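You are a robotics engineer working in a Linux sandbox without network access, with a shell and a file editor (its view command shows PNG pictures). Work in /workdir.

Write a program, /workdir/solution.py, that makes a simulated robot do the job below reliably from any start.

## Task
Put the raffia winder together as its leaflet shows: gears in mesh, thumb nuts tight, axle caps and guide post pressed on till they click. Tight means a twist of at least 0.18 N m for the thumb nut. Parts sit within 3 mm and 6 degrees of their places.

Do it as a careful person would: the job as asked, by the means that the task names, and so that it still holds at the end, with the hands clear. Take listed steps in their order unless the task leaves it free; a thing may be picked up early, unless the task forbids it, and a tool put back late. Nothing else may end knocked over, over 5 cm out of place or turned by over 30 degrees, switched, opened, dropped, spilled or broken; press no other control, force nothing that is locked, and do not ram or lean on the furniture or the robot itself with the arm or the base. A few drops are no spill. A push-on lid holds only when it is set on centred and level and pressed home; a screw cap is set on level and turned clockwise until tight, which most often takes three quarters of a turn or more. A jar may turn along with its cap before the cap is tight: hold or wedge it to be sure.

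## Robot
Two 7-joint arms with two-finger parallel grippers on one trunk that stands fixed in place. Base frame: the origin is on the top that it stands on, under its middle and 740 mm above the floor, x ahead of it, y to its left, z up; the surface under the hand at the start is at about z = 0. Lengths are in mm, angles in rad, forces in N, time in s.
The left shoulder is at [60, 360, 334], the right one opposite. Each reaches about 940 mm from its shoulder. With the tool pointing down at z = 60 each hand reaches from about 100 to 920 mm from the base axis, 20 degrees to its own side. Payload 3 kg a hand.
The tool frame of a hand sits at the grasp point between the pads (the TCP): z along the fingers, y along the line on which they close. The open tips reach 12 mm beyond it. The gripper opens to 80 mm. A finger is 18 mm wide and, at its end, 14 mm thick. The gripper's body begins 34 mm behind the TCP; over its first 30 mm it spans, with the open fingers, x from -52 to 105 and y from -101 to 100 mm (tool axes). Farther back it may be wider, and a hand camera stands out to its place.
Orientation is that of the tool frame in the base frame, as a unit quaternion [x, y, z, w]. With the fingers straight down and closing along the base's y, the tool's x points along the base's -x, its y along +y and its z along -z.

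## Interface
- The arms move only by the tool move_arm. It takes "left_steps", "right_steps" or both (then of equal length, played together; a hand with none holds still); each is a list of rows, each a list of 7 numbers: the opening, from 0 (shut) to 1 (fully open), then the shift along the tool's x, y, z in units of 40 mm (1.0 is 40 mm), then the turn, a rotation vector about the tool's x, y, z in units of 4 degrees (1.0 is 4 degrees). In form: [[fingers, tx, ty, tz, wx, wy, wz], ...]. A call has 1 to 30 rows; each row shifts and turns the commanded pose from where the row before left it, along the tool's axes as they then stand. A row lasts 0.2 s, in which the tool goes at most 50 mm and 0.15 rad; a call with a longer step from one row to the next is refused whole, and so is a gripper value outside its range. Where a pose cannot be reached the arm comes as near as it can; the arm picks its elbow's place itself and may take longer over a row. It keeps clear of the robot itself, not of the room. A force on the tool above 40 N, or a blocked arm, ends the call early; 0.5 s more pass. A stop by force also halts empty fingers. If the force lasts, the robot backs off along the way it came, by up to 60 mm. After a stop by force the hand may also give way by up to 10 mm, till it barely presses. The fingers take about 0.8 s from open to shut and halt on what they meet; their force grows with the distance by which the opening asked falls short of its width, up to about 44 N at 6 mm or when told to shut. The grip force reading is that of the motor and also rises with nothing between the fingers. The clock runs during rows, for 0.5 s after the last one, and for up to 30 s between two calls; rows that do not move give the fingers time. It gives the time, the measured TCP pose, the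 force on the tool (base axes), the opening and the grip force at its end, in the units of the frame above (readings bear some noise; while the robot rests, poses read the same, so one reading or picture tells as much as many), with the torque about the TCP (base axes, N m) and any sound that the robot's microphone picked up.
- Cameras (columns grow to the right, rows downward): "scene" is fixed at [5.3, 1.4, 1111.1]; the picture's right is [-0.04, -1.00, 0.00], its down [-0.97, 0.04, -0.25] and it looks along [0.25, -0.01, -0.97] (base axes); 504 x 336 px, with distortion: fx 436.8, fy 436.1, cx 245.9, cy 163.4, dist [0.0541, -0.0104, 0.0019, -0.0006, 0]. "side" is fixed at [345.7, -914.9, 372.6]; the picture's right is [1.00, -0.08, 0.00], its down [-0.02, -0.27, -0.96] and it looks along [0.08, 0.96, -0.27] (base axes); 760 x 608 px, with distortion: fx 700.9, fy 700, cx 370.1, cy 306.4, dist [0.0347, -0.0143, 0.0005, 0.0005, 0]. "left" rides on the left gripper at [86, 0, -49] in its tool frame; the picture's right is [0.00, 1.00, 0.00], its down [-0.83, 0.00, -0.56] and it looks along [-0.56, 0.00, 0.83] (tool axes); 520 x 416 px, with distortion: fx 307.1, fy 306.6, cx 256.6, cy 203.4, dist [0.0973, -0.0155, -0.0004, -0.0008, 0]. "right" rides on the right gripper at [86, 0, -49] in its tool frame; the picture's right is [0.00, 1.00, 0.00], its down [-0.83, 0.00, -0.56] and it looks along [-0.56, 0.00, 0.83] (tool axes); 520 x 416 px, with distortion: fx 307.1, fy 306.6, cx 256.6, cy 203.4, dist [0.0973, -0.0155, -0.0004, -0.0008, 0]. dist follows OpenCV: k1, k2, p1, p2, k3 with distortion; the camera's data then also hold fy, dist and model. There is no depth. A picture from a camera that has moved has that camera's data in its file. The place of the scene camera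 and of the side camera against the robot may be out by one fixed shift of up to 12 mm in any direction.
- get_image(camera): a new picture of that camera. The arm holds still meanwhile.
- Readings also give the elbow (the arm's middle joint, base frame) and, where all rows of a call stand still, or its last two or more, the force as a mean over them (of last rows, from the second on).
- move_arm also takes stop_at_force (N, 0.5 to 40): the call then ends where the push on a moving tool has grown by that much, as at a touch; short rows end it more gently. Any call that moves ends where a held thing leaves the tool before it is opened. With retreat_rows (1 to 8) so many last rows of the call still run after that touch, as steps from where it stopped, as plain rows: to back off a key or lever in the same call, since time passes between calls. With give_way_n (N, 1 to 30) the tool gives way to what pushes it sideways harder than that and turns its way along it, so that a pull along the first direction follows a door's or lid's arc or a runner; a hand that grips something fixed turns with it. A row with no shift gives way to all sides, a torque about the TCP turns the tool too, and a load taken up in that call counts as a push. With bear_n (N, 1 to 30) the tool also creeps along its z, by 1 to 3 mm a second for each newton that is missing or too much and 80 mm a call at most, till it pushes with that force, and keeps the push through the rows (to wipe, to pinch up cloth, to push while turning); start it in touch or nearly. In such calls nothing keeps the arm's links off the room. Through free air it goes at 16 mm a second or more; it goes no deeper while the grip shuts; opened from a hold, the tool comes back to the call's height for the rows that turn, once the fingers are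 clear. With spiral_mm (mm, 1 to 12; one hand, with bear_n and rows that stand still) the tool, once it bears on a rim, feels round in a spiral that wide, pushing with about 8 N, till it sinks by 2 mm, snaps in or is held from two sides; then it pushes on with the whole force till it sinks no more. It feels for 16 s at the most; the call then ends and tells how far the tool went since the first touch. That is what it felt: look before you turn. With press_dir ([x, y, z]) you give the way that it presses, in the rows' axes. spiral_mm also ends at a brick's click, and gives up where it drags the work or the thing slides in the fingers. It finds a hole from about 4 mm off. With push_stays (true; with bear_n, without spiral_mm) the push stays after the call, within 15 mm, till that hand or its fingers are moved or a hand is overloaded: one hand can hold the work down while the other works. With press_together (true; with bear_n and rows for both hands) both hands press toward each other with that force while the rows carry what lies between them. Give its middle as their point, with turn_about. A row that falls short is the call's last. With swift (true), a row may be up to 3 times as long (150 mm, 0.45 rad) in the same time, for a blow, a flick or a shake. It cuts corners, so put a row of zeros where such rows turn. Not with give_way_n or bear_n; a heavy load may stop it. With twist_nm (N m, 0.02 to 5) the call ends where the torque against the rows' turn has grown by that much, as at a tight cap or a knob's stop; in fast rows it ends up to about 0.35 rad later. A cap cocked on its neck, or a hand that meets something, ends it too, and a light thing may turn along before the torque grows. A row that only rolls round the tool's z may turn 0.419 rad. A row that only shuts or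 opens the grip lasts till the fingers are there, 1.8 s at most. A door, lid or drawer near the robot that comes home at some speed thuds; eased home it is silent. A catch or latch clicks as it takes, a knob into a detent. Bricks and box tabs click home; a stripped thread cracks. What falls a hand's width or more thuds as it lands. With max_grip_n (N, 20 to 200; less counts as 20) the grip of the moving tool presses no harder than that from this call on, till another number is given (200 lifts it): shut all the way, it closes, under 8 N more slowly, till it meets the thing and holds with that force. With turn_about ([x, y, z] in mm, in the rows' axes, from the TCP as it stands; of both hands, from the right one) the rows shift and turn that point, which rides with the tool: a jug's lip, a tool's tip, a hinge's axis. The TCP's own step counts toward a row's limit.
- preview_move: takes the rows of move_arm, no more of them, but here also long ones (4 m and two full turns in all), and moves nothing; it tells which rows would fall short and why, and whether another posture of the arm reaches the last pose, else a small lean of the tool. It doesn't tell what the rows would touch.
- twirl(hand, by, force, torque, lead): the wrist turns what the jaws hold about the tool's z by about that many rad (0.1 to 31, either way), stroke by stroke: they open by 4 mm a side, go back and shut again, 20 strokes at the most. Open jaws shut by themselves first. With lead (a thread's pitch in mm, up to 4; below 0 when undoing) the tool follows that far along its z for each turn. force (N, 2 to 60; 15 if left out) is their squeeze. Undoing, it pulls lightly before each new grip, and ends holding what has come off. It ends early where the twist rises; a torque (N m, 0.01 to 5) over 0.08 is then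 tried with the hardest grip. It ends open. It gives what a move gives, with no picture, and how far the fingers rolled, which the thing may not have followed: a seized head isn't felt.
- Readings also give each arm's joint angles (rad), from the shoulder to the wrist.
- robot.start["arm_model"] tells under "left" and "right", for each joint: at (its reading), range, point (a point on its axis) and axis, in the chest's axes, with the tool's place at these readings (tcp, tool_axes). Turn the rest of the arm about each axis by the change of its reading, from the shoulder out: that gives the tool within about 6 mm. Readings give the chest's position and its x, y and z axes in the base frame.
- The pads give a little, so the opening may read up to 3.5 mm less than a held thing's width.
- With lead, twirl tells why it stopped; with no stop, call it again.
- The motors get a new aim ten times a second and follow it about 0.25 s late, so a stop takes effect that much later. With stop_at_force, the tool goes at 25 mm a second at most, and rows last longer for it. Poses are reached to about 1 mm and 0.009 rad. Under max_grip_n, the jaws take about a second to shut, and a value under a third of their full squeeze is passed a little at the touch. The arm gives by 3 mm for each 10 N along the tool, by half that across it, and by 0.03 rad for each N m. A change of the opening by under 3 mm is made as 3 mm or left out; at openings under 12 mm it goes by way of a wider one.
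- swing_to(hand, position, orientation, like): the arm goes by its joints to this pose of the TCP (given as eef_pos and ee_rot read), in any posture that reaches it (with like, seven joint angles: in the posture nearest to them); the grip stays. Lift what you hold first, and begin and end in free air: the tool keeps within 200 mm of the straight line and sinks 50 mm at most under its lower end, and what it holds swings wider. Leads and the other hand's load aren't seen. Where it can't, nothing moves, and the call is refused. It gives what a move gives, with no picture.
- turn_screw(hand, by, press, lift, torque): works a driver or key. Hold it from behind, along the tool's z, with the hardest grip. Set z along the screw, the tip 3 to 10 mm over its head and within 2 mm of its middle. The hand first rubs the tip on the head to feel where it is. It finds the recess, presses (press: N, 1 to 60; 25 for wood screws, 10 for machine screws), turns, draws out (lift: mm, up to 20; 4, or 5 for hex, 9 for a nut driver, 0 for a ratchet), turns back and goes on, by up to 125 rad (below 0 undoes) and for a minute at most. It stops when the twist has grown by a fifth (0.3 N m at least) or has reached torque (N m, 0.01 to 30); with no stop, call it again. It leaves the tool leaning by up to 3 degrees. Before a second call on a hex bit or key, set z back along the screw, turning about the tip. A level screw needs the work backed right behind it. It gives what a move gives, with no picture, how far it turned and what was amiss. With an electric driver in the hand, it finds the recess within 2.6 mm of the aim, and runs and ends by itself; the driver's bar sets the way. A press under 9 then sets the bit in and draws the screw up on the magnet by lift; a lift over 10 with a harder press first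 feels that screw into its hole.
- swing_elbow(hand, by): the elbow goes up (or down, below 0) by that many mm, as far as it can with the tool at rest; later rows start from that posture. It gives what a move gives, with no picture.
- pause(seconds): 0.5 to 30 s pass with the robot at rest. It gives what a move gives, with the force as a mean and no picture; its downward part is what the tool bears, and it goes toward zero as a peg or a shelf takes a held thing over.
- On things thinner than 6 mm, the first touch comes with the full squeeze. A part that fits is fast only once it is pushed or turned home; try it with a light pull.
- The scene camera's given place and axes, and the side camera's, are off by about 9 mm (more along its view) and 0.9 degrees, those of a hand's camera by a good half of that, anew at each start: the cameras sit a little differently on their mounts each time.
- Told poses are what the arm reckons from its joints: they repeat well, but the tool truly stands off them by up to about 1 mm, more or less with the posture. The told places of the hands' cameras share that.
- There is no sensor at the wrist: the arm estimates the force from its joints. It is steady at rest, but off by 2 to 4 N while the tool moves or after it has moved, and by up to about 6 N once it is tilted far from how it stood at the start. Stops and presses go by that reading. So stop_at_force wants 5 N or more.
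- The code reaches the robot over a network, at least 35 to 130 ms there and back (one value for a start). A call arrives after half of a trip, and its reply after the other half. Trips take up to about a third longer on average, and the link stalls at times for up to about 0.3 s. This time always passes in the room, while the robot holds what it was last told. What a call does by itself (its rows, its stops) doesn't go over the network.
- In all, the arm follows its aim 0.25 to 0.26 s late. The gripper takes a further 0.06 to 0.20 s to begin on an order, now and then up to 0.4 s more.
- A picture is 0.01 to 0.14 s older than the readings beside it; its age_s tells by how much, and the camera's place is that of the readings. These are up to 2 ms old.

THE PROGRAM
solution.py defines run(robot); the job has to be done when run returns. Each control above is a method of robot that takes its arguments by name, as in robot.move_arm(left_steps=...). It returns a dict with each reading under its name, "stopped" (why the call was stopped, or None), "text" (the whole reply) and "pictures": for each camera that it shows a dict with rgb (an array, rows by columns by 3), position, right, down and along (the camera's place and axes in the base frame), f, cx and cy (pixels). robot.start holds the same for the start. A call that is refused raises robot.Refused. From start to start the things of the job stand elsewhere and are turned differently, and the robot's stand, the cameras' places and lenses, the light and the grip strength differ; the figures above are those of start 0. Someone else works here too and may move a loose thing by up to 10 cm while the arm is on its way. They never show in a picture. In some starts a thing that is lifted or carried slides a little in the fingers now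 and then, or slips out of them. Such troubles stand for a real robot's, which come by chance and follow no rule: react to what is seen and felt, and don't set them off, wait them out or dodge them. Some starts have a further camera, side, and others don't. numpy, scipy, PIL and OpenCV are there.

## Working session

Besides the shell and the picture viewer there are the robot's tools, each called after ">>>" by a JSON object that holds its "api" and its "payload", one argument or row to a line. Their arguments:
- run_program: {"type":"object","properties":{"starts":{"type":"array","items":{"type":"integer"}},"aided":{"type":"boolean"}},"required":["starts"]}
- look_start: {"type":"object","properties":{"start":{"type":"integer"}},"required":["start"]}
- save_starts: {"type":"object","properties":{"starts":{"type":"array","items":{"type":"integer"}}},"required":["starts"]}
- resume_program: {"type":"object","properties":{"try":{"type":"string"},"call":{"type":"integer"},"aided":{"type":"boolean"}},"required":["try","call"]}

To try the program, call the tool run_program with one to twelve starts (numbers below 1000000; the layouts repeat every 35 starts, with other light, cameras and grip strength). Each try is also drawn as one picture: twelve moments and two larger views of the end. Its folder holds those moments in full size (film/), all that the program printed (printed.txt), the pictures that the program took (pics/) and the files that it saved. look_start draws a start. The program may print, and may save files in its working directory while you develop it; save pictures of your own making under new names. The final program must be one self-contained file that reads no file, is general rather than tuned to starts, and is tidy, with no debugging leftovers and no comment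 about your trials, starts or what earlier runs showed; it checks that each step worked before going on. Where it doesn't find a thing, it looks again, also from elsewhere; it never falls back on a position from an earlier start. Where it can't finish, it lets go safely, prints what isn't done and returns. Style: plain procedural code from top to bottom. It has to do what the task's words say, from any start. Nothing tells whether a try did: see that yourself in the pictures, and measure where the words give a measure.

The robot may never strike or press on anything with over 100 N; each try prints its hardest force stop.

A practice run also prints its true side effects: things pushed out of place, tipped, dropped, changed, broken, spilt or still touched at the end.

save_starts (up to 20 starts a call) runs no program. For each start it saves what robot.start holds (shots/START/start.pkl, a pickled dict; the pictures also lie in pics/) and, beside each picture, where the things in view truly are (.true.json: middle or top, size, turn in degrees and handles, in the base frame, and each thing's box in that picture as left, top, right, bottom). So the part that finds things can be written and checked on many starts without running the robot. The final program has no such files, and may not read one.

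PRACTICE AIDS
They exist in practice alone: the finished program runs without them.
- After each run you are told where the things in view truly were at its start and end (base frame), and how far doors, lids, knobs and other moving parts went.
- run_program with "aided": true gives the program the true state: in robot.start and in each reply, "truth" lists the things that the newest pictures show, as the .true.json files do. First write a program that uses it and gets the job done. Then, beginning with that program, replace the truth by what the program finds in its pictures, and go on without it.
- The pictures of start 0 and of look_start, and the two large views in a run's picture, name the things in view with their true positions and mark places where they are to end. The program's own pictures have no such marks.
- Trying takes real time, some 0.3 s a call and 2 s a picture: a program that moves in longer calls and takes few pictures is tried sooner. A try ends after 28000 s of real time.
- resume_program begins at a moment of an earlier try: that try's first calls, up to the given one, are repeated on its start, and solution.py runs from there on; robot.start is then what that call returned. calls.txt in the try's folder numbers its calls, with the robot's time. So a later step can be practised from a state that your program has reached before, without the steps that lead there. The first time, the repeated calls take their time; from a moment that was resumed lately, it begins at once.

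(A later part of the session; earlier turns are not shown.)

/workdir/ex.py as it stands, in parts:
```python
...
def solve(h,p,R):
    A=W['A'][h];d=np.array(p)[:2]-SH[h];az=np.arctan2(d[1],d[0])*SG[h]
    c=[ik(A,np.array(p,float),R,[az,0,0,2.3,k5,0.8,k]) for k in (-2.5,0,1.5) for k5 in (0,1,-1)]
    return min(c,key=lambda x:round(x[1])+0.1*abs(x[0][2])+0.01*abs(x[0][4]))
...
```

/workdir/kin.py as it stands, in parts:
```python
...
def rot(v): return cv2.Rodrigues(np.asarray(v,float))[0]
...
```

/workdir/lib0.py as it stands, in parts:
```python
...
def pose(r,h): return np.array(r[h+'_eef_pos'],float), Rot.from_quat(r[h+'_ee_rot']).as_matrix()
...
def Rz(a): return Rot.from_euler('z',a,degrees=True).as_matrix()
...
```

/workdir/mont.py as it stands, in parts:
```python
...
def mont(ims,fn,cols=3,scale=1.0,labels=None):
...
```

>>> {"api": "run_program", "payload": {
  "starts": [4,18,28],
  "aided": true
}}

```text
start 4: the program ran to its end; ended at 263 s after 153 calls; force stops 2, the hardest at 48 N; side effects: none; picture: runs/008_start4/film.png
truly, at the start (base frame, mm): brass bush middle [369.0, 218.0, 5.0], turned -5.0 degrees; brass bush middle [456.0, -49.0, 5.0], turned -37.0 degrees; brass bush middle [144.0, -4.0, 5.0], turned -153.0 degrees; large gear middle [208.0, -262.0, 20.0], turned 115.0 degrees; small gear middle [273.0, -371.0, 20.0], turned -153.0 degrees; middle gear middle [132.0, -115.0, 9.0], turned 7.0 degrees; pillar middle [202.0, 36.0, 14.0], turned 149.0 degrees; pillar middle [448.0, -159.0, 14.0], turned 74.0 degrees; gear guard middle [500.0, -35.0, 15.0], turned -90.0 degrees; hand wheel middle [602.0, -347.0, 20.0], turned -68.0 degrees; reel middle [287.0, 367.0, 27.0], turned 14.0 degrees;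 card core middle [258.0, -37.0, 24.0], turned 151.0 degrees; top flange middle [394.0, 319.0, 9.0], turned -95.0 degrees; small raffia spool middle [445.0, 218.0, 25.0], turned -154.0 degrees; thumb nut middle [481.0, -343.0, 7.0], turned 82.0 degrees; thumb nut middle [455.0, -279.0, 7.0], turned -85.0 degrees
truly, at the end (base frame, mm): brass bush middle [369.0, 218.0, 5.0], turned -5.0 degrees; brass bush middle [456.0, -49.0, 5.0], turned -37.0 degrees; brass bush middle [144.0, -4.0, 5.0], turned -153.0 degrees; large gear middle [208.0, -262.0, 20.0], turned 115.0 degrees; small gear middle [273.0, -371.0, 20.0], turned -153.0 degrees; middle gear middle [132.0, -115.0, 9.0], turned 7.0 degrees; pillar middle [299.0, 29.0, 14.0], turned 145.0 degrees; pillar middle [448.0, -159.0, 14.0], turned 74.0 degrees; gear guard middle [500.0, -35.0, 15.0], turned -90.0 degrees; hand wheel middle [602.0, -347.0, 20.0], turned -68.0 degrees; reel middle [287.0, 367.0, 27.0], turned 14.0 degrees; card core middle [258.0, -37.0, 24.0], turned 151.0 degrees; top flange middle [394.0, 319.0, 9.0], turned -95.0 degrees; small raffia spool middle [445.0, 218.0, 25.0], turned -154.0 degrees; thumb nut middle [481.0, -343.0, 7.0], turned 82.0 degrees; thumb nut middle [455.0, -279.0, 7.0], turned -85.0 degrees
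!! short left [412.73 229.9  154.45] [400.  226.  153.5] None chest axes: [[1.0, 0.0, 0.0], [0.0, 1.0, 0.0], [0.0, 0.0, 1.0]]
!! short right [466.71 -81.69 134.45] [438.4 -59.4 134.4] stopped in row 4 (right hand): the force on the tool passed its limit at 48 N (the readings are from after the stop); the commanded pose is now the measured one stopped in row 4 (right hand): the force on the tool passed its limit at 48 N (the readings are from after the stop); the commanded pose is now the measured one
!! short right [ 599.71 -341.16   83.59] [ 605.  -335.5   79.6] stopped in row 13 (right hand): the force on the tool passed its limit at 40 N (the readings are from after the stop); the commanded pose is now the measured one stopped in row 13 (right hand): the force on the tool passed its limit at 40 N (the readings are from after the stop); the commanded pose is now the measured one

start 18: the program ran to its end; ended at 250 s after 153 calls; force stops 1, the hardest at 52 N; side effects: none; picture: runs/008_start18/film.png
truly, at the start (base frame, mm): brass bush middle [331.0, 169.0, 5.0], turned 61.0 degrees; brass bush middle [377.0, -257.0, 5.0], turned -140.0 degrees; brass bush middle [364.0, -339.0, 5.0], turned 83.0 degrees; large gear middle [385.0, -416.0, 20.0], turned 106.0 degrees; small gear middle [280.0, -101.0, 20.0], turned 164.0 degrees; middle gear middle [185.0, -39.0, 9.0], turned 89.0 degrees; pillar middle [245.0, 157.0, 14.0], turned 70.0 degrees; pillar middle [445.0, -49.0, 14.0], turned -148.0 degrees; gear guard middle [500.0, -35.0, 15.0], turned -90.0 degrees; hand wheel middle [545.0, -305.0, 20.0], turned -60.0 degrees; reel middle [163.0, 255.0, 27.0], turned -6.0 degrees; card core middle [297.0, 80.0, 24.0], turned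 172.0 degrees; top flange middle [305.0, 307.0, 9.0], turned 168.0 degrees; small raffia spool middle [436.0, 270.0, 25.0], turned 151.0 degrees; thumb nut middle [231.0, -326.0, 7.0], turned 59.0 degrees; thumb nut middle [298.0, -207.0, 7.0], turned -150.0 degrees
truly, at the end (base frame, mm): brass bush middle [331.0, 169.0, 5.0], turned 61.0 degrees; brass bush middle [377.0, -257.0, 5.0], turned -140.0 degrees; brass bush middle [364.0, -339.0, 5.0], turned 83.0 degrees; large gear middle [385.0, -416.0, 20.0], turned 106.0 degrees; small gear middle [280.0, -101.0, 20.0], turned 164.0 degrees; middle gear middle [185.0, -39.0, 9.0], turned 89.0 degrees; pillar middle [245.0, 157.0, 14.0], turned 70.0 degrees; pillar middle [445.0, -49.0, 14.0], turned -148.0 degrees; gear guard middle [500.0, -35.0, 15.0], turned -90.0 degrees; hand wheel middle [545.0, -305.0, 20.0], turned -60.0 degrees; reel middle [163.0, 255.0, 27.0], turned -6.0 degrees; card core middle [297.0, 80.0, 24.0], turned 172.0 degrees; top flange middle [305.0, 307.0, 9.0], turned 168.0 degrees; small raffia spool middle [436.0, 270.0, 25.0], turned 151.0 degrees; thumb nut middle [231.0, -326.0, 7.0], turned 59.0 degrees; thumb nut middle [298.0, -207.0, 7.0], turned -150.0 degrees
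!! short left [460.47 -18.28 143.45] [430.8 -36.1 143.4] stopped in row 6 (left hand): the force on the tool passed its limit at 52 N (the readings are from after the stop); the commanded pose is now the measured one stopped in row 6 (left hand): the force on the tool passed its limit at 52 N (the readings are from after the stop); the commanded pose is now the measured one
!! short left [329.97 681.74 330.  ] [337.6 682.4 331.8] None stops so far: 1, the hardest at 52 N

start 28: the program ran to its end; ended at 225 s after 142 calls; force stops 0; side effects: none; picture: runs/008_start28/film.png
truly, at the start (base frame, mm): brass bush middle [482.0, 27.0, 5.0], turned 157.0 degrees; brass bush middle [219.0, 350.0, 5.0], turned -7.0 degrees; brass bush middle [224.0, -213.0, 5.0], turned -21.0 degrees; large gear middle [291.0, 51.0, 20.0], turned 12.0 degrees; small gear middle [263.0, -272.0, 20.0], turned -95.0 degrees; middle gear middle [335.0, -228.0, 9.0], turned -153.0 degrees; pillar middle [450.0, 181.0, 14.0], turned 103.0 degrees; pillar middle [417.0, 339.0, 14.0], turned -31.0 degrees; gear guard middle [500.0, 65.0, 15.0], turned -90.0 degrees; hand wheel middle [149.0, 114.0, 20.0], turned 83.0 degrees; reel middle [332.0, 347.0, 27.0], turned -16.0 degrees; card core middle [426.0, 443.0, 24.0], turned 69.0 degrees; top flange middle [211.0, 240.0, 9.0], turned -87.0 degrees; small raffia spool middle [515.0, 379.0, 25.0], turned -92.0 degrees; thumb nut middle [261.0, 168.0, 7.0], turned -169.0 degrees; thumb nut middle [512.0, -186.0, 7.0], turned -179.0 degrees
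truly, at the end (base frame, mm): brass bush middle [482.0, 27.0, 5.0], turned 157.0 degrees; brass bush middle [219.0, 350.0, 5.0], turned -7.0 degrees; brass bush middle [224.0, -213.0, 5.0], turned -21.0 degrees; large gear middle [291.0, 51.0, 20.0], turned 12.0 degrees; small gear middle [263.0, -272.0, 20.0], turned -95.0 degrees; middle gear middle [335.0, -228.0, 9.0], turned -153.0 degrees; pillar middle [450.0, 181.0, 14.0], turned 103.0 degrees; pillar middle [417.0, 339.0, 14.0], turned -31.0 degrees; gear guard middle [500.0, 65.0, 15.0], turned -90.0 degrees; hand wheel middle [149.0, 114.0, 20.0], turned 83.0 degrees; reel middle [332.0, 347.0, 27.0], turned -16.0 degrees; card core middle [426.0, 443.0, 24.0], turned 69.0 degrees; top flange middle [211.0, 240.0, 9.0], turned -87.0 degrees; small raffia spool middle [515.0, 379.0, 25.0], turned -92.0 degrees; thumb nut middle [261.0, 168.0, 7.0], turned -169.0 degrees; thumb nut middle [512.0, -186.0, 7.0], turned -179.0 degrees
!! short right [ 329.97 -681.74  330.  ] [180.5  40.5 282.2] None chest axes: [[1.0, 0.0, 0.0], [0.0, 1.0, 0.0], [0.0, 0.0, 1.0]]
```

```bash
cd /workdir; python3 -c "
from kin import *; from mont import *
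L=pickle.load(open('runs/008_start4/log.pkl','rb'))
print([(i,l['name']) for i,l in enumerate(L)])
S=[l for l in L if l['name']=='survey'][:6]+[l for l in L if l['name'] in('mast','scene')]
mont([l['pic']['rgb'][::-1,::-1] for l in S],'v/a.png',3,1)
for l in L:
    if l['name'] in ('survey','mast'): print(l['r'][l['hand']+'_joint angles'])
"
```

```text
[(0, 'scene'), (1, 'survey'), (2, 'survey'), (3, 'survey'), (4, 'survey'), (5, 'survey'), (6, 'survey'), (7, 'base'), (8, 'base'), (9, 'base'), (10, 'base'), (11, 'base'), (12, 'base'), (13, 'base'), (14, 'base'), (15, 'base'), (16, 'base'), (17, 'guard'), (18, 'post'), (19, 'guard'), (20, 'post'), (21, 'leaflet'), (22, 'mast'), (23, 'brass bush'), (24, 'brass bush'), (25, 'brass bush'), (26, 'pillar'), (27, 'pillar'), (28, 'pillar'), (29, 'card core'), (30, 'card core'), (31, 'card core'), (32, 'top flange'), (33, 'top flange'), (34, 'top flange'), (35, 'small raffia spool'), (36, 'small raffia spool'), (37, 'small raffia spool'), (38, 'survey'), (39, 'survey'), (40, 'survey'), (41, 'survey'), (42, 'survey'), (43, 'survey'), (44, 'base'), (45, 'base'), (46, 'base'), (47, 'base'), (48, 'base'), (49, 'base'), (50, 'base'), (51, 'base'), (52, 'base'), (53, 'base'), (54, 'guard'), (55, 'post'), (56, 'guard'), (57, 'post'), (58, 'leaflet'), (59, 'mast'), (60, 'brass bush'), (61, 'brass bush'), (62, 'brass bush'), (63, 'pillar'), (64, 'pillar'), (65, 'pillar'), (66, 'hand wheel'), (67, 'hand wheel'), (68, 'hand wheel'), (69, 'card core'), (70, 'card core'), (71, 'card core'), (72, 'thumb nut'), (73, 'thumb nut'), (74, 'thumb nut')]
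[-0.344, -0.265, -0.581, 2.299, -0.115, 1.415, 0.115]
[0.03, -0.223, -0.195, 2.297, -0.035, 1.41, 0.037]
[0.363, -0.222, 0.152, 2.299, 0.03, 1.41, -0.03]
[0.71, -0.241, 0.403, 2.3, 0.075, 1.41, -0.072]
[-0.04, 0.271, -0.244, 1.703, 0.054, 1.525, -0.037]
[0.347, 0.264, 0.099, 1.707, -0.024, 1.518, 0.019]
[1.251, -0.852, 0.243, 2.962, 0.211, 1.04, -0.78]
[-0.473, -0.246, -0.463, 2.297, -0.086, 1.414, 0.086]
[-0.089, -0.216, -0.082, 2.299, -0.016, 1.408, 0.012]
[0.255, -0.225, 0.257, 2.299, 0.042, 1.414, -0.049]
[0.557, -0.258, 0.543, 2.3, 0.112, 1.415, -0.112]
[-0.161, 0.269, -0.115, 1.7, 0.028, 1.527, -0.019]
[0.244, 0.272, 0.216, 1.703, -0.047, 1.525, 0.037]
[1.206, -0.857, 0.291, 2.958, 0.25, 1.047, -0.819]
```

View /workdir/v/a.png

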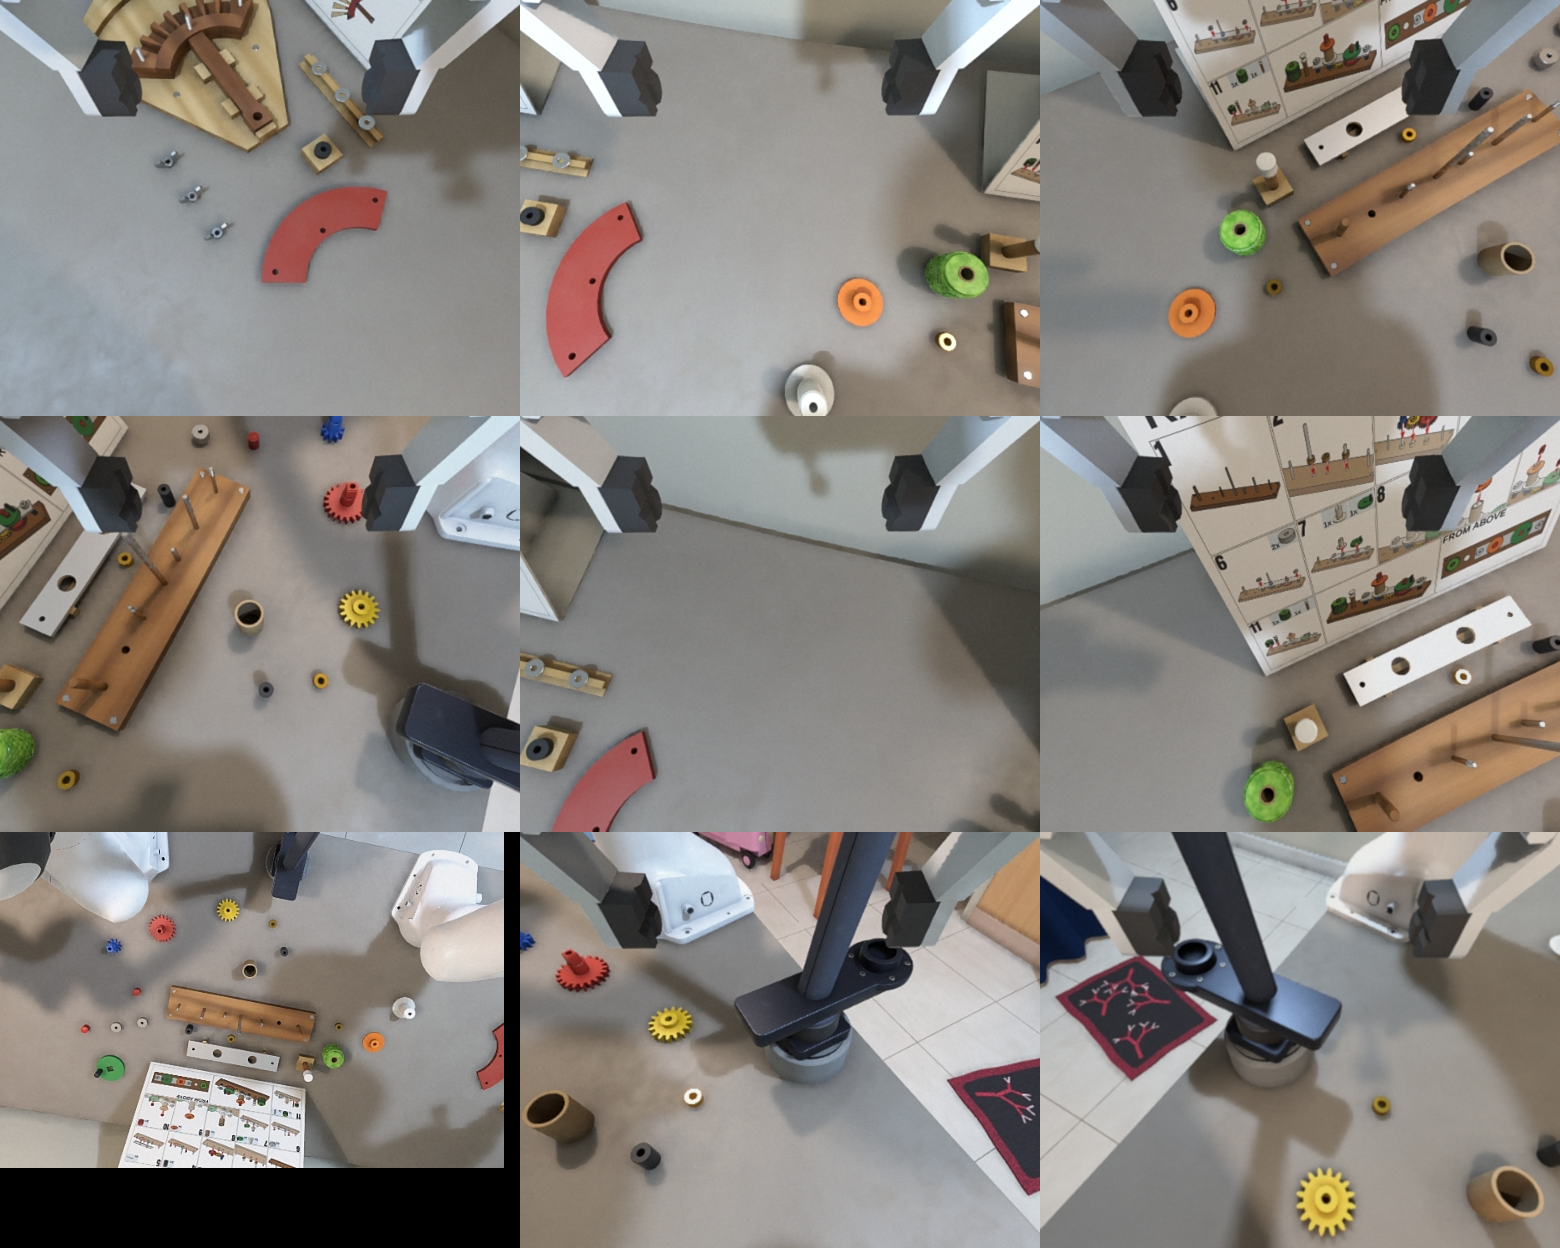

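```bash
cd /workdir; cat > vis0.py <<'EOF'
from kin import *
from scipy.optimize import least_squares
def unit(v): return v/np.linalg.norm(v,axis=-1,keepdims=True)
def make_view(pic,tool=None,opening=80):
    M=Rot.from_matrix(np.array([pic['right'],pic['down'],pic['along']])).as_matrix()
    img=cv2.GaussianBlur(np.sqrt(pic['rgb'].astype(np.float32)+8)*16,(0,0),0.7)
    return dict(rgb=pic['rgb'],img=img,o0=np.array(pic['position'],float),M0=M,o=np.array(pic['position'],float),M=M,lens=(pic['f'],pic['fy'],pic['cx'],pic['cy'],*pic['dist']),tool=tool,opening=opening)
def corrected(v,fix):
    return dict(v,o=v['o0']+fix[:3]@v['M0'],M=rot(fix[3:6]/100)@v['M0'])
def project(v,X):
    c=(X-v['o'])@v['M'].T
    f,fy,cx,cy,k1,k2,p1,p2,k3=v['lens']
    z=np.maximum(c[...,2],1e-3)
    x=np.clip(c[...,0]/z,-1.3,1.3);y=np.clip(c[...,1]/z,-1.3,1.3);r2=x*x+y*y
    k=1+r2*(k1+r2*(k2+r2*k3))
    return np.stack([f*(x*k+2*p1*x*y+p2*(r2+2*x*x))+cx,fy*(y*k+p1*(r2+2*y*y)+2*p2*x*y)+cy],-1)
def sample(img,uv):
    uv=uv.astype(np.float32);sh=uv.shape[:-1]
    m=uv.reshape(-1,sh[-1],2)
    return cv2.remap(img,m,None,cv2.INTER_CUBIC,borderMode=cv2.BORDER_REPLICATE).reshape(*sh,-1)
def behind_box(P,eye,lo,hi):
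    d=eye-P;d=np.where(np.abs(d)<1e-9,1e-9,d)
    a=(np.array(lo)-P)/d;b=(np.array(hi)-P)/d
    return np.maximum(np.minimum(a,b).max(1),0)<np.minimum(np.maximum(a,b).min(1),1)
def finger_hidden(v,X,m=2):
    if v['tool'] is None: return np.zeros(len(X),bool)
    p,R=v['tool'];P=(X-p)@R;eye=(v['o']-p)@R;g=v['opening']/2
    P=P.copy();Q=P*[1,-1,1]
    out=np.zeros(len(X),bool)
    for A,e in ((P,eye),(Q,eye*[1,-1,1])):
        out|=behind_box(A,e,[-9-m,g-m,-8-m],[9+m,g+14+m,12.3+m])|behind_box(A,e,[-11-m,g+6-m,-40],[11+m,g+28+m,-4+m])
    return out
def ring(c,r,n=24):
    a=(np.arange(n)+0.5)*2*np.pi/n;u=np.stack([np.cos(a),np.sin(a),0*a],1)
    return np.array(c,float)+r*u,np.stack([-u[:,1],u[:,0],0*a],1)
def line(a,b,n):
    a=np.array(a,float);b=np.array(b,float);t=(np.arange(n)+0.5)/n
    return a+t[:,None]*(b-a),np.tile(unit(b-a),(n,1))
def flanks(eye,c,z0,z1,r0,r1,n):
    d=eye[:2]-np.array(c);D=np.linalg.norm(d);k=(r1-r0)/(z1-z0)
    q=np.clip((r0+k*(eye[2]-z0))/D,-1,1)
    out=[]
    for s in (1,-1):
        a=np.arctan2(d[1],d[0])+s*np.arccos(q);u=np.array([np.cos(a),np.sin(a)])
        out.append(line([*(c+r0*u),z0],[*(c+r1*u),z1],n))
    return out
def join(L): return np.vstack([x[0] for x in L]),np.vstack([x[1] for x in L])
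def measure(v,X,T,reach):
    uv=project(v,X);t=unit(project(v,X+0.2*T)-uv+1e-9);n=t[:,::-1]*[1,-1]
    s=np.arange(-reach-1,reach+1.01,0.5)
    prof=sum(sample(v['img'],uv[:,None]+s[None,:,None]*n[:,None]+k*t[:,None]) for k in (-1,0,1))/3
    g=np.linalg.norm(prof[:,2:]-prof[:,:-2],axis=2)/np.sqrt(3);s=s[1:-1]
    peak=(g[:,1:-1]>=g[:,2:])&(g[:,1:-1]>g[:,:-2])
    i=np.argmax(peak*np.sqrt(g[:,1:-1])*np.exp(-(s[1:-1]/reach)**2),1)+1;j=np.arange(len(X))
    a,b,c=g[j,i-1],g[j,i],g[j,i+1]
    off=s[i]+0.25*np.clip((a-c)/np.minimum(a-2*b+c,-1e-6),-1,1)
    w=peak.any(1)*b*b/(b*b+16)
    return uv+off[:,None]*n,n,w,off
def inside(v,X,m=4):
    uv=project(v,X);H,Wd=v['rgb'].shape[:2]
    return (uv[:,0]>m)&(uv[:,1]>m)&(uv[:,0]<Wd-1-m)&(uv[:,1]<H-1-m)&((X-v['o'])@v['M'][2]>10)
def draw(v,X,scale=2,col=(0,255,0),im=None):
    if im is None: im=cv2.resize(v['rgb'],None,fx=scale,fy=scale,interpolation=cv2.INTER_CUBIC)
    for u in project(v,X): cv2.circle(im,(int(round((u[0]+.5)*scale-.5)),int(round((u[1]+.5)*scale-.5))),1,col,-1)
    return im
def logview(l):
    h=l['hand']
    if h=='scene': return make_view(l['pic'])
    return make_view(l['pic'],pose(l['r'],h),l['r'][h+'_grip_width'])
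EOF
cat > ba0.py <<'EOF'
from vis0 import *; from mont import *
import sys
G0=dict(L0=-185,L1=185,Wd=42,top=18,sx=33,sy0=-176,sy1=176,sr=4.5,hy=98,hr=5,wy=148,wr=6,wt=78,s1=52,s2=-158,sr_=3,st=62,ty=-2,tt=138,shy=-41,sht=45,my=-95,mt=82,ar=4,tipr=2,
 gx=115,gy=5,gL=120,gW=22,g1=100,g2=46,g3=-46,g4=-109,gr=3.5,gR=10.5)
keys=list(G0)
def model(G,eye):
    z=G['top'];w=G['Wd'];a,b=G['L0'],G['L1']
    E=[line([-w,a,z],[-w,b,z],40),line([w,a,z],[w,b,z],40),line([-w,a,z],[w,a,z],16),line([-w,b,z],[w,b,z],16),ring([0,G['hy'],z],G['hr'],20)]
    for sx in (-1,1):
        for y in (G['sy0'],G['sy1']): E.append(ring([sx*G['sx'],y,z+0.3],G['sr'],10))
    for y,r,t in ((G['wy'],G['wr'],G['wt']),(G['s1'],G['sr_'],G['st']),(G['s2'],G['sr_'],G['st']),(G['ty'],G['ar'],G['tt']),(G['shy'],G['ar'],G['sht']),(G['my'],G['ar'],G['mt'])):
        E+=flanks(eye,np.array([0,y]),z+6,t-5,r,r,10)
    gx,gy,L,w=G['gx'],G['gy'],G['gL'],G['gW'];z=17
    E+=[line([gx+w,gy-L,z],[gx+w,gy+L,z],24),line([gx-w,gy-L,z],[gx-w,gy+L,z],24),line([gx-w,gy-L,z],[gx+w,gy-L,z],8),line([gx-w,gy+L,z],[gx+w,gy+L,z],8)]
    for k,r in (('g1','gr'),('g2','gR'),('g3','gR'),('g4','gr')): E.append(ring([gx,gy+G[k],z],G[r],12))
    return join(E)
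def run(runs,free):
    V=[]
    for ri,f in enumerate(runs):
        L=pickle.load(open(f+'/log.pkl','rb'))
        g=[x for x in json.load(open('shots/%s/pics/000_scene.true.json'%f.split('start')[1]))['things'] if x['name']=='gear guard'][0]
        for l in L:
            if l['name'] in ('base','guard'):
                v=logview(l);v['c']=2*ri+(l['hand']=='right');v['kit']=np.array([g['centre'][0]-115,g['centre'][1]-5,0.]);V.append(v)
    nc=2*len(runs);G=dict(G0)
    cam=np.zeros((nc,9));pv=np.zeros((len(V),6))
    def world(G,c,v,eye=None):
        R=Rz(c[8]/2);o=v['kit']+[c[6],c[7],0]
        X,T=model(G,(v['o']-o)@R)
        return X@R.T+o,T@R.T
    for it,(reach,fg) in enumerate([(14,0),(14,0),(10,0),(7,0),(5,0),(4,1),(3,1),(2,1),(2,1),(2,1)]):
        n=len(keys);N=n+nc*9+len(V)*6
        H=np.zeros((N,N));B=np.zeros(N);rms=[]
        for i,v in enumerate(V):
            def f(x):
                Gx={k:G[k]+x[j] for j,k in enumerate(keys)};c=cam[v['c']]+x[n:n+9]
                vv=corrected(v,c[:6]+pv[i]+x[n+9:]);X,T=world(Gx,c,vv);return vv,X,T
            x0=np.zeros(n+15);vv,X,T=f(x0)
            ok=inside(vv,X)&~finger_hidden(vv,X,6 if it<3 else 2)
            tg,nr,w,off=measure(vv,X,T,reach);w=w*ok/(1+(off/(0.25*reach))**2)
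            J=np.zeros((len(X),n+15));u0=project(vv,X)
            for j in range(0 if fg else n,n+9):
                x=x0.copy();x[j]=0.01;v2,X2,_=f(x);J[:,j]=((project(v2,X2)-u0)*nr).sum(1)/0.01
            J[:,n+9:]=J[:,n:n+6]
            idx=np.r_[np.arange(n),n+v['c']*9+np.arange(9),n+nc*9+i*6+np.arange(6)]
            H[np.ix_(idx,idx)]+=J.T@(J*w[:,None])/0.25;B[idx]+=J.T@(w*off)/0.25
            rms.append(np.sqrt((w*off**2).sum()/w.sum()))
        sg=np.r_[[5 if k in free else 1e-3 for k in keys],np.tile([5,5,5,1,1,1,5,5,2],nc),np.tile([.3,.3,.3,.05,.05,.05] if it>2 else [.01]*6,len(V))]
        cur=np.r_[[G[k]-G0[k] for k in keys],cam.ravel(),pv.ravel()]
        d=np.linalg.solve(H+np.diag(1/sg**2),B-cur/sg**2)
        for j,k in enumerate(keys): G[k]+=d[j]
        cam+=d[n:n+nc*9].reshape(-1,9);pv+=d[n+nc*9:].reshape(-1,6)
        print(it,np.mean(rms).round(3),np.max(rms).round(3))
    print({k:round(float(x),2) for k,x in G.items()});print(cam);print('per view',pv.std(0))
    ims=[]
    for i in (0,3,5,14):
        v=V[i];c=cam[v['c']];vv=corrected(v,c[:6]+pv[i]);X,T=world(G,c,vv);ims.append(draw(vv,X[inside(vv,X)&~finger_hidden(vv,X)],1.5)[::-1,::-1])
    mont(ims,'v/a.png',2)
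    pickle.dump(dict(zip(runs,cam.reshape(-1,2,9))),open('cams.pkl','wb'))
if __name__=='__main__':
    run(['runs/008_start4','runs/008_start18','runs/008_start28'],set(keys)-{'wt','st','tt','sht','mt','tipr','ty'})
EOF
time python3 ba0.py
```

```text
0 3.749 4.685
1 3.281 4.26
2 2.276 3.382
3 1.605 2.19
4 1.113 1.671
5 0.884 1.318
6 0.649 0.901
7 0.468 0.687
8 0.443 0.685
9 0.421 0.689
{'L0': -185.24, 'L1': 185.05, 'Wd': 42.16, 'top': 17.83, 'sx': 32.23, 'sy0': -176.5, 'sy1': 175.9, 'sr': 3.65, 'hy': 98.22, 'hr': 4.86, 'wy': 148.15, 'wr': 5.37, 'wt': 78.0, 's1': 51.85, 's2': -158.09, 'sr_': 2.82, 'st': 62.0, 'ty': -2.0, 'tt': 138.0, 'shy': -40.99, 'sht': 45.0, 'my': -95.05, 'mt': 82.0, 'ar': 3.92, 'tipr': 2.0, 'gx': 115.06, 'gy': 0.98, 'gL': 119.95, 'gW': 22.27, 'g1': 104.23, 'g2': 50.12, 'g3': -42.54, 'g4': -105.71, 'gr': 3.05, 'gR': 11.3}
[[-6.29 -2.57 -7.36  1.55 -0.95  0.14  1.31  1.85  1.29]
 [-0.56  2.38 -8.88  0.6   1.15  0.52 -0.61  3.01  0.23]
 [ 0.09 -2.29  9.79 -0.46  0.59  0.19  0.63  4.83 -0.04]
 [-0.78  3.32  6.26 -0.94  0.61 -0.75 -0.69  2.87  0.41]
 [-1.96 -3.58  9.03 -0.38  0.05 -0.28  0.49  4.24  0.07]
 [-1.81  3.21  3.57  0.56 -0.56  1.32  0.28  5.06 -0.23]]
per view [0.43 0.37 0.65 0.03 0.04 0.04]
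real	0m18.381s
user	0m34.742s
sys	0m0.446s
```

View /workdir/v/a.png

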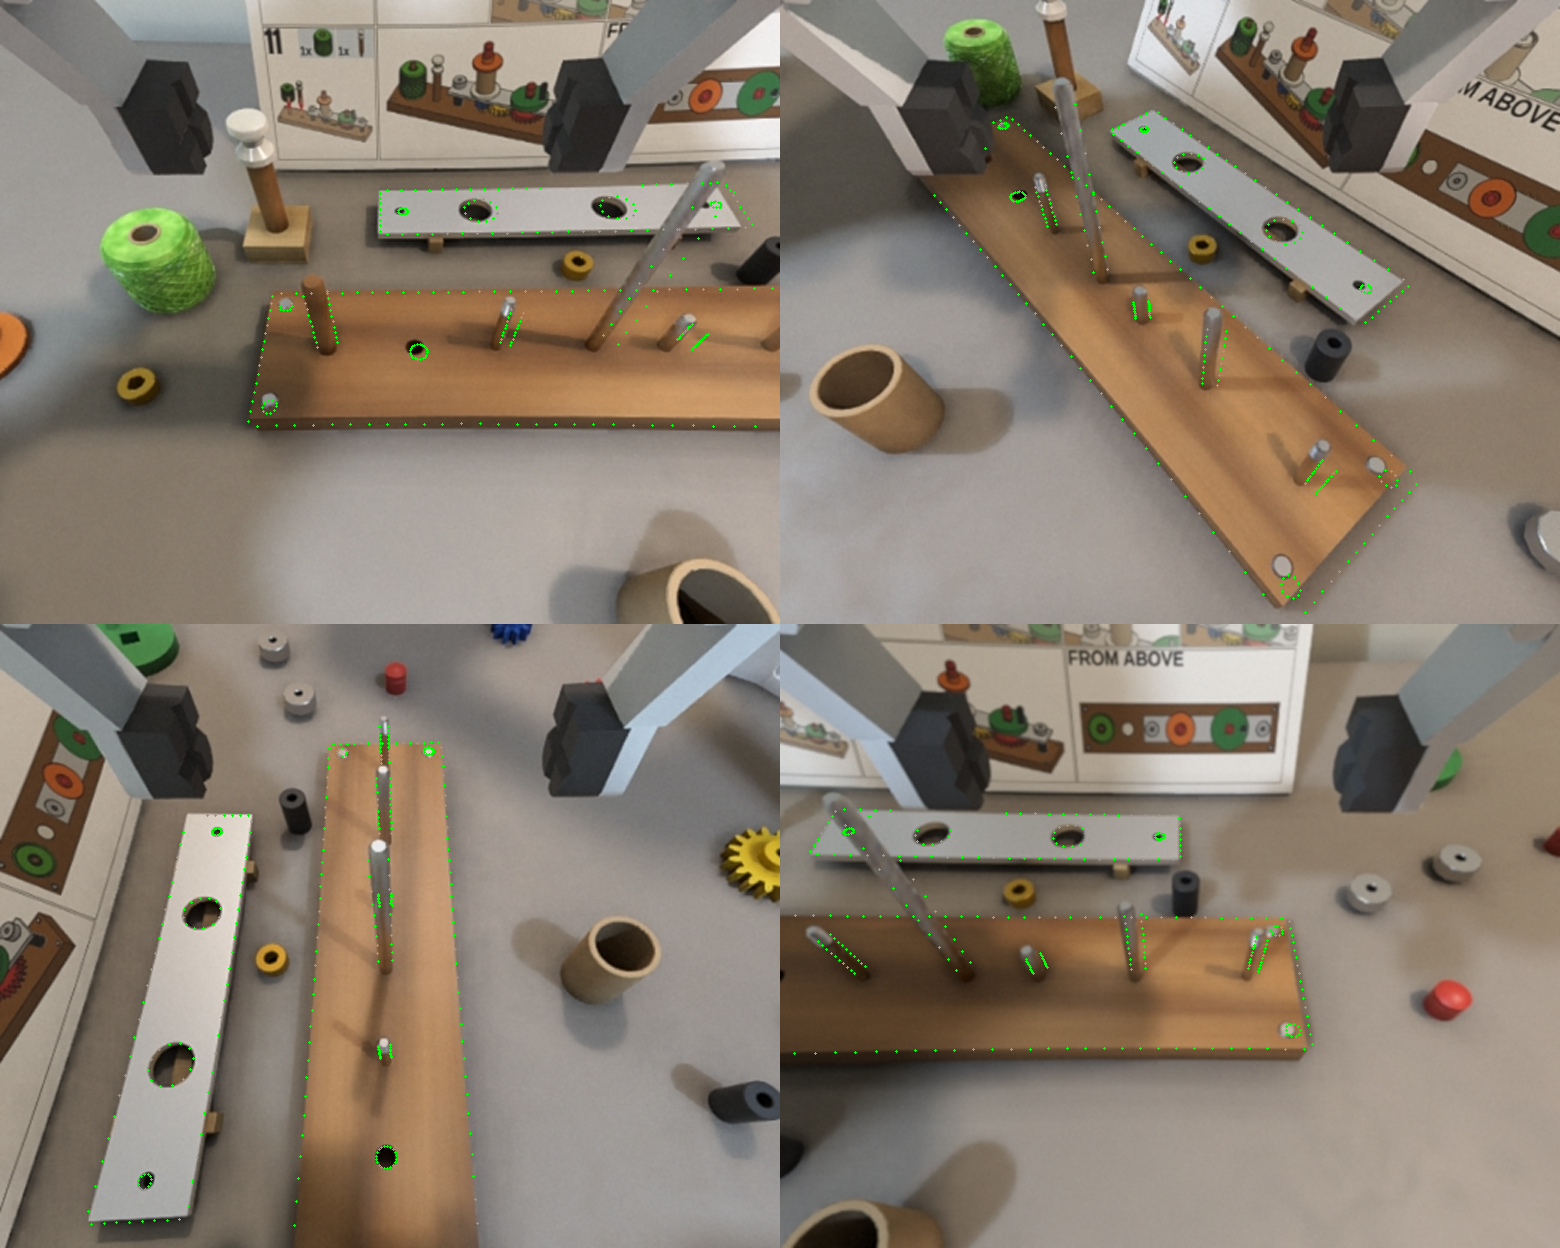

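```bash
cd /workdir; python3 - <<'EOF'
s=open('ba0.py').read()
s=s.replace("def model(G,eye):\n","""def model(G,eye,coarse=False):
    if coarse:
        w=G['Wd'];a,b=G['L0'],G['L1'];z=lambda c:0 if c else G['top']
        return join([line([-w,a,z(eye[0]<-w)],[-w,b,z(eye[0]<-w)],40),line([w,a,z(eye[0]>w)],[w,b,z(eye[0]>w)],40),line([-w,a,z(eye[1]<a)],[w,a,z(eye[1]<a)],20),line([-w,b,z(eye[1]>b)],[w,b,z(eye[1]>b)],20)])
""")
s=s.replace("X,T=model(G,(v['o']-o)@R)","X,T=model(G,(v['o0']-o)@R if it<4 else (v['o']-o)@R,it<4)")
s=s.replace("[(14,0),(14,0),(10,0),(7,0),(5,0),(4,1),(3,1),(2,1),(2,1),(2,1)]","[(30,0),(20,0),(12,0),(6,0),(5,0),(4,1),(4,1),(3,1),(3,1),(2,1),(2,1),(2,1)]")
s=s.replace("tg,nr,w,off=measure(vv,X,T,reach);w=w*ok/(1+(off/(0.25*reach))**2)","tg,nr,w,off=measure(dict(vv,img=v['wood']) if it<4 else vv,X,T,reach);w=w*ok/(1+(off/(0.35*reach))**2)")
s=s.replace("v=logview(l);","v=logview(l);lg=np.log(cv2.GaussianBlur(v['rgb'].astype(np.float32),(0,0),1.2)+6);c=lg[...,0]-lg[...,2];c-=np.percentile(c,25);v['wood']=np.clip(c,0.35,0.65)*300;")
s=s.replace("gy=5,gL=120,gW=22,g1=100,g2=46,g3=-46,g4=-109","gy=5,gL=120,gW=22,g1=101,g2=47,g3=-46,g4=-109")
open('ba0.py','w').write(s)
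EOF
export OMP_NUM_THREADS=1 OPENBLAS_NUM_THREADS=1; time python3 ba0.py
```

```text
0 5.616 12.245
1 2.03 3.78
2 1.382 3.254
3 1.131 2.984
4 1.354 1.776
5 0.915 1.326
6 0.639 0.909
7 0.432 0.706
8 0.368 0.601
9 0.273 0.398
10 0.264 0.351
11 0.262 0.348
{'L0': -185.07, 'L1': 184.96, 'Wd': 42.08, 'top': 17.93, 'sx': 31.99, 'sy0': -176.26, 'sy1': 176.07, 'sr': 3.54, 'hy': 97.95, 'hr': 4.88, 'wy': 147.94, 'wr': 5.31, 'wt': 78.0, 's1': 52.05, 's2': -157.94, 'sr_': 2.82, 'st': 62.0, 'ty': -2.0, 'tt': 138.0, 'shy': -41.0, 'sht': 45.0, 'my': -95.01, 'mt': 82.0, 'ar': 3.93, 'tipr': 2.0, 'gx': 115.05, 'gy': -0.11, 'gL': 120.23, 'gW': 22.26, 'g1': 105.04, 'g2': 51.06, 'g3': -41.99, 'g4': -105.08, 'gr': 3.12, 'gR': 11.5}
[[ -3.78  -2.89 -13.1    1.15  -0.13  -0.68   1.41   5.07   0.23]
 [ -2.08   3.42  -9.5    0.33   0.6    0.2   -0.3    4.95  -0.11]
 [  0.27  -2.37  10.19  -0.38   0.65   0.31   0.71   4.99   0.13]
 [ -3.6    1.6   12.44   0.11  -0.03  -0.81   0.02   6.09   0.19]
 [ -0.78  -5.14  10.33   0.11   0.55  -0.19   0.2    4.62   0.07]
 [ -1.79   3.23   3.67   0.57  -0.56   1.4    0.28   5.16  -0.08]]
per view [0.15 0.18 0.17 0.03 0.03 0.03]
real	0m21.407s
user	0m20.731s
sys	0m0.414s
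```

```bash
cd /workdir; python3 -c "
from vis0 import *; from mont import *
C=pickle.load(open('cams.pkl','rb'))
ims=[];lab=[];seen={}
for f in C:
    L=pickle.load(open(f+'/log.pkl','rb'))
    for i,l in enumerate(L):
        n=l['name']
        if n in ('small gear','hand wheel','pillar','card core','small raffia spool','post','large gear','reel','middle gear'):
            z=l['pic']['position'][2]
            if z>200: continue
            if seen.get(n,0)>=(3 if n in('small gear','post') else 2 if n in ('hand wheel','large gear','small raffia spool') else 1): continue
            seen[n]=seen.get(n,0)+1
            ims.append(l['pic']['rgb'][::-1,::-1][110:320,160:370]);lab.append('%s %d %s'%(f[-2:],i,n))
print(seen)
mont(ims,'v/a.png',4,1.8,lab)
"
```

```text
{'post': 3, 'pillar': 1, 'card core': 1, 'small raffia spool': 2, 'hand wheel': 2, 'small gear': 3, 'large gear': 2}
```

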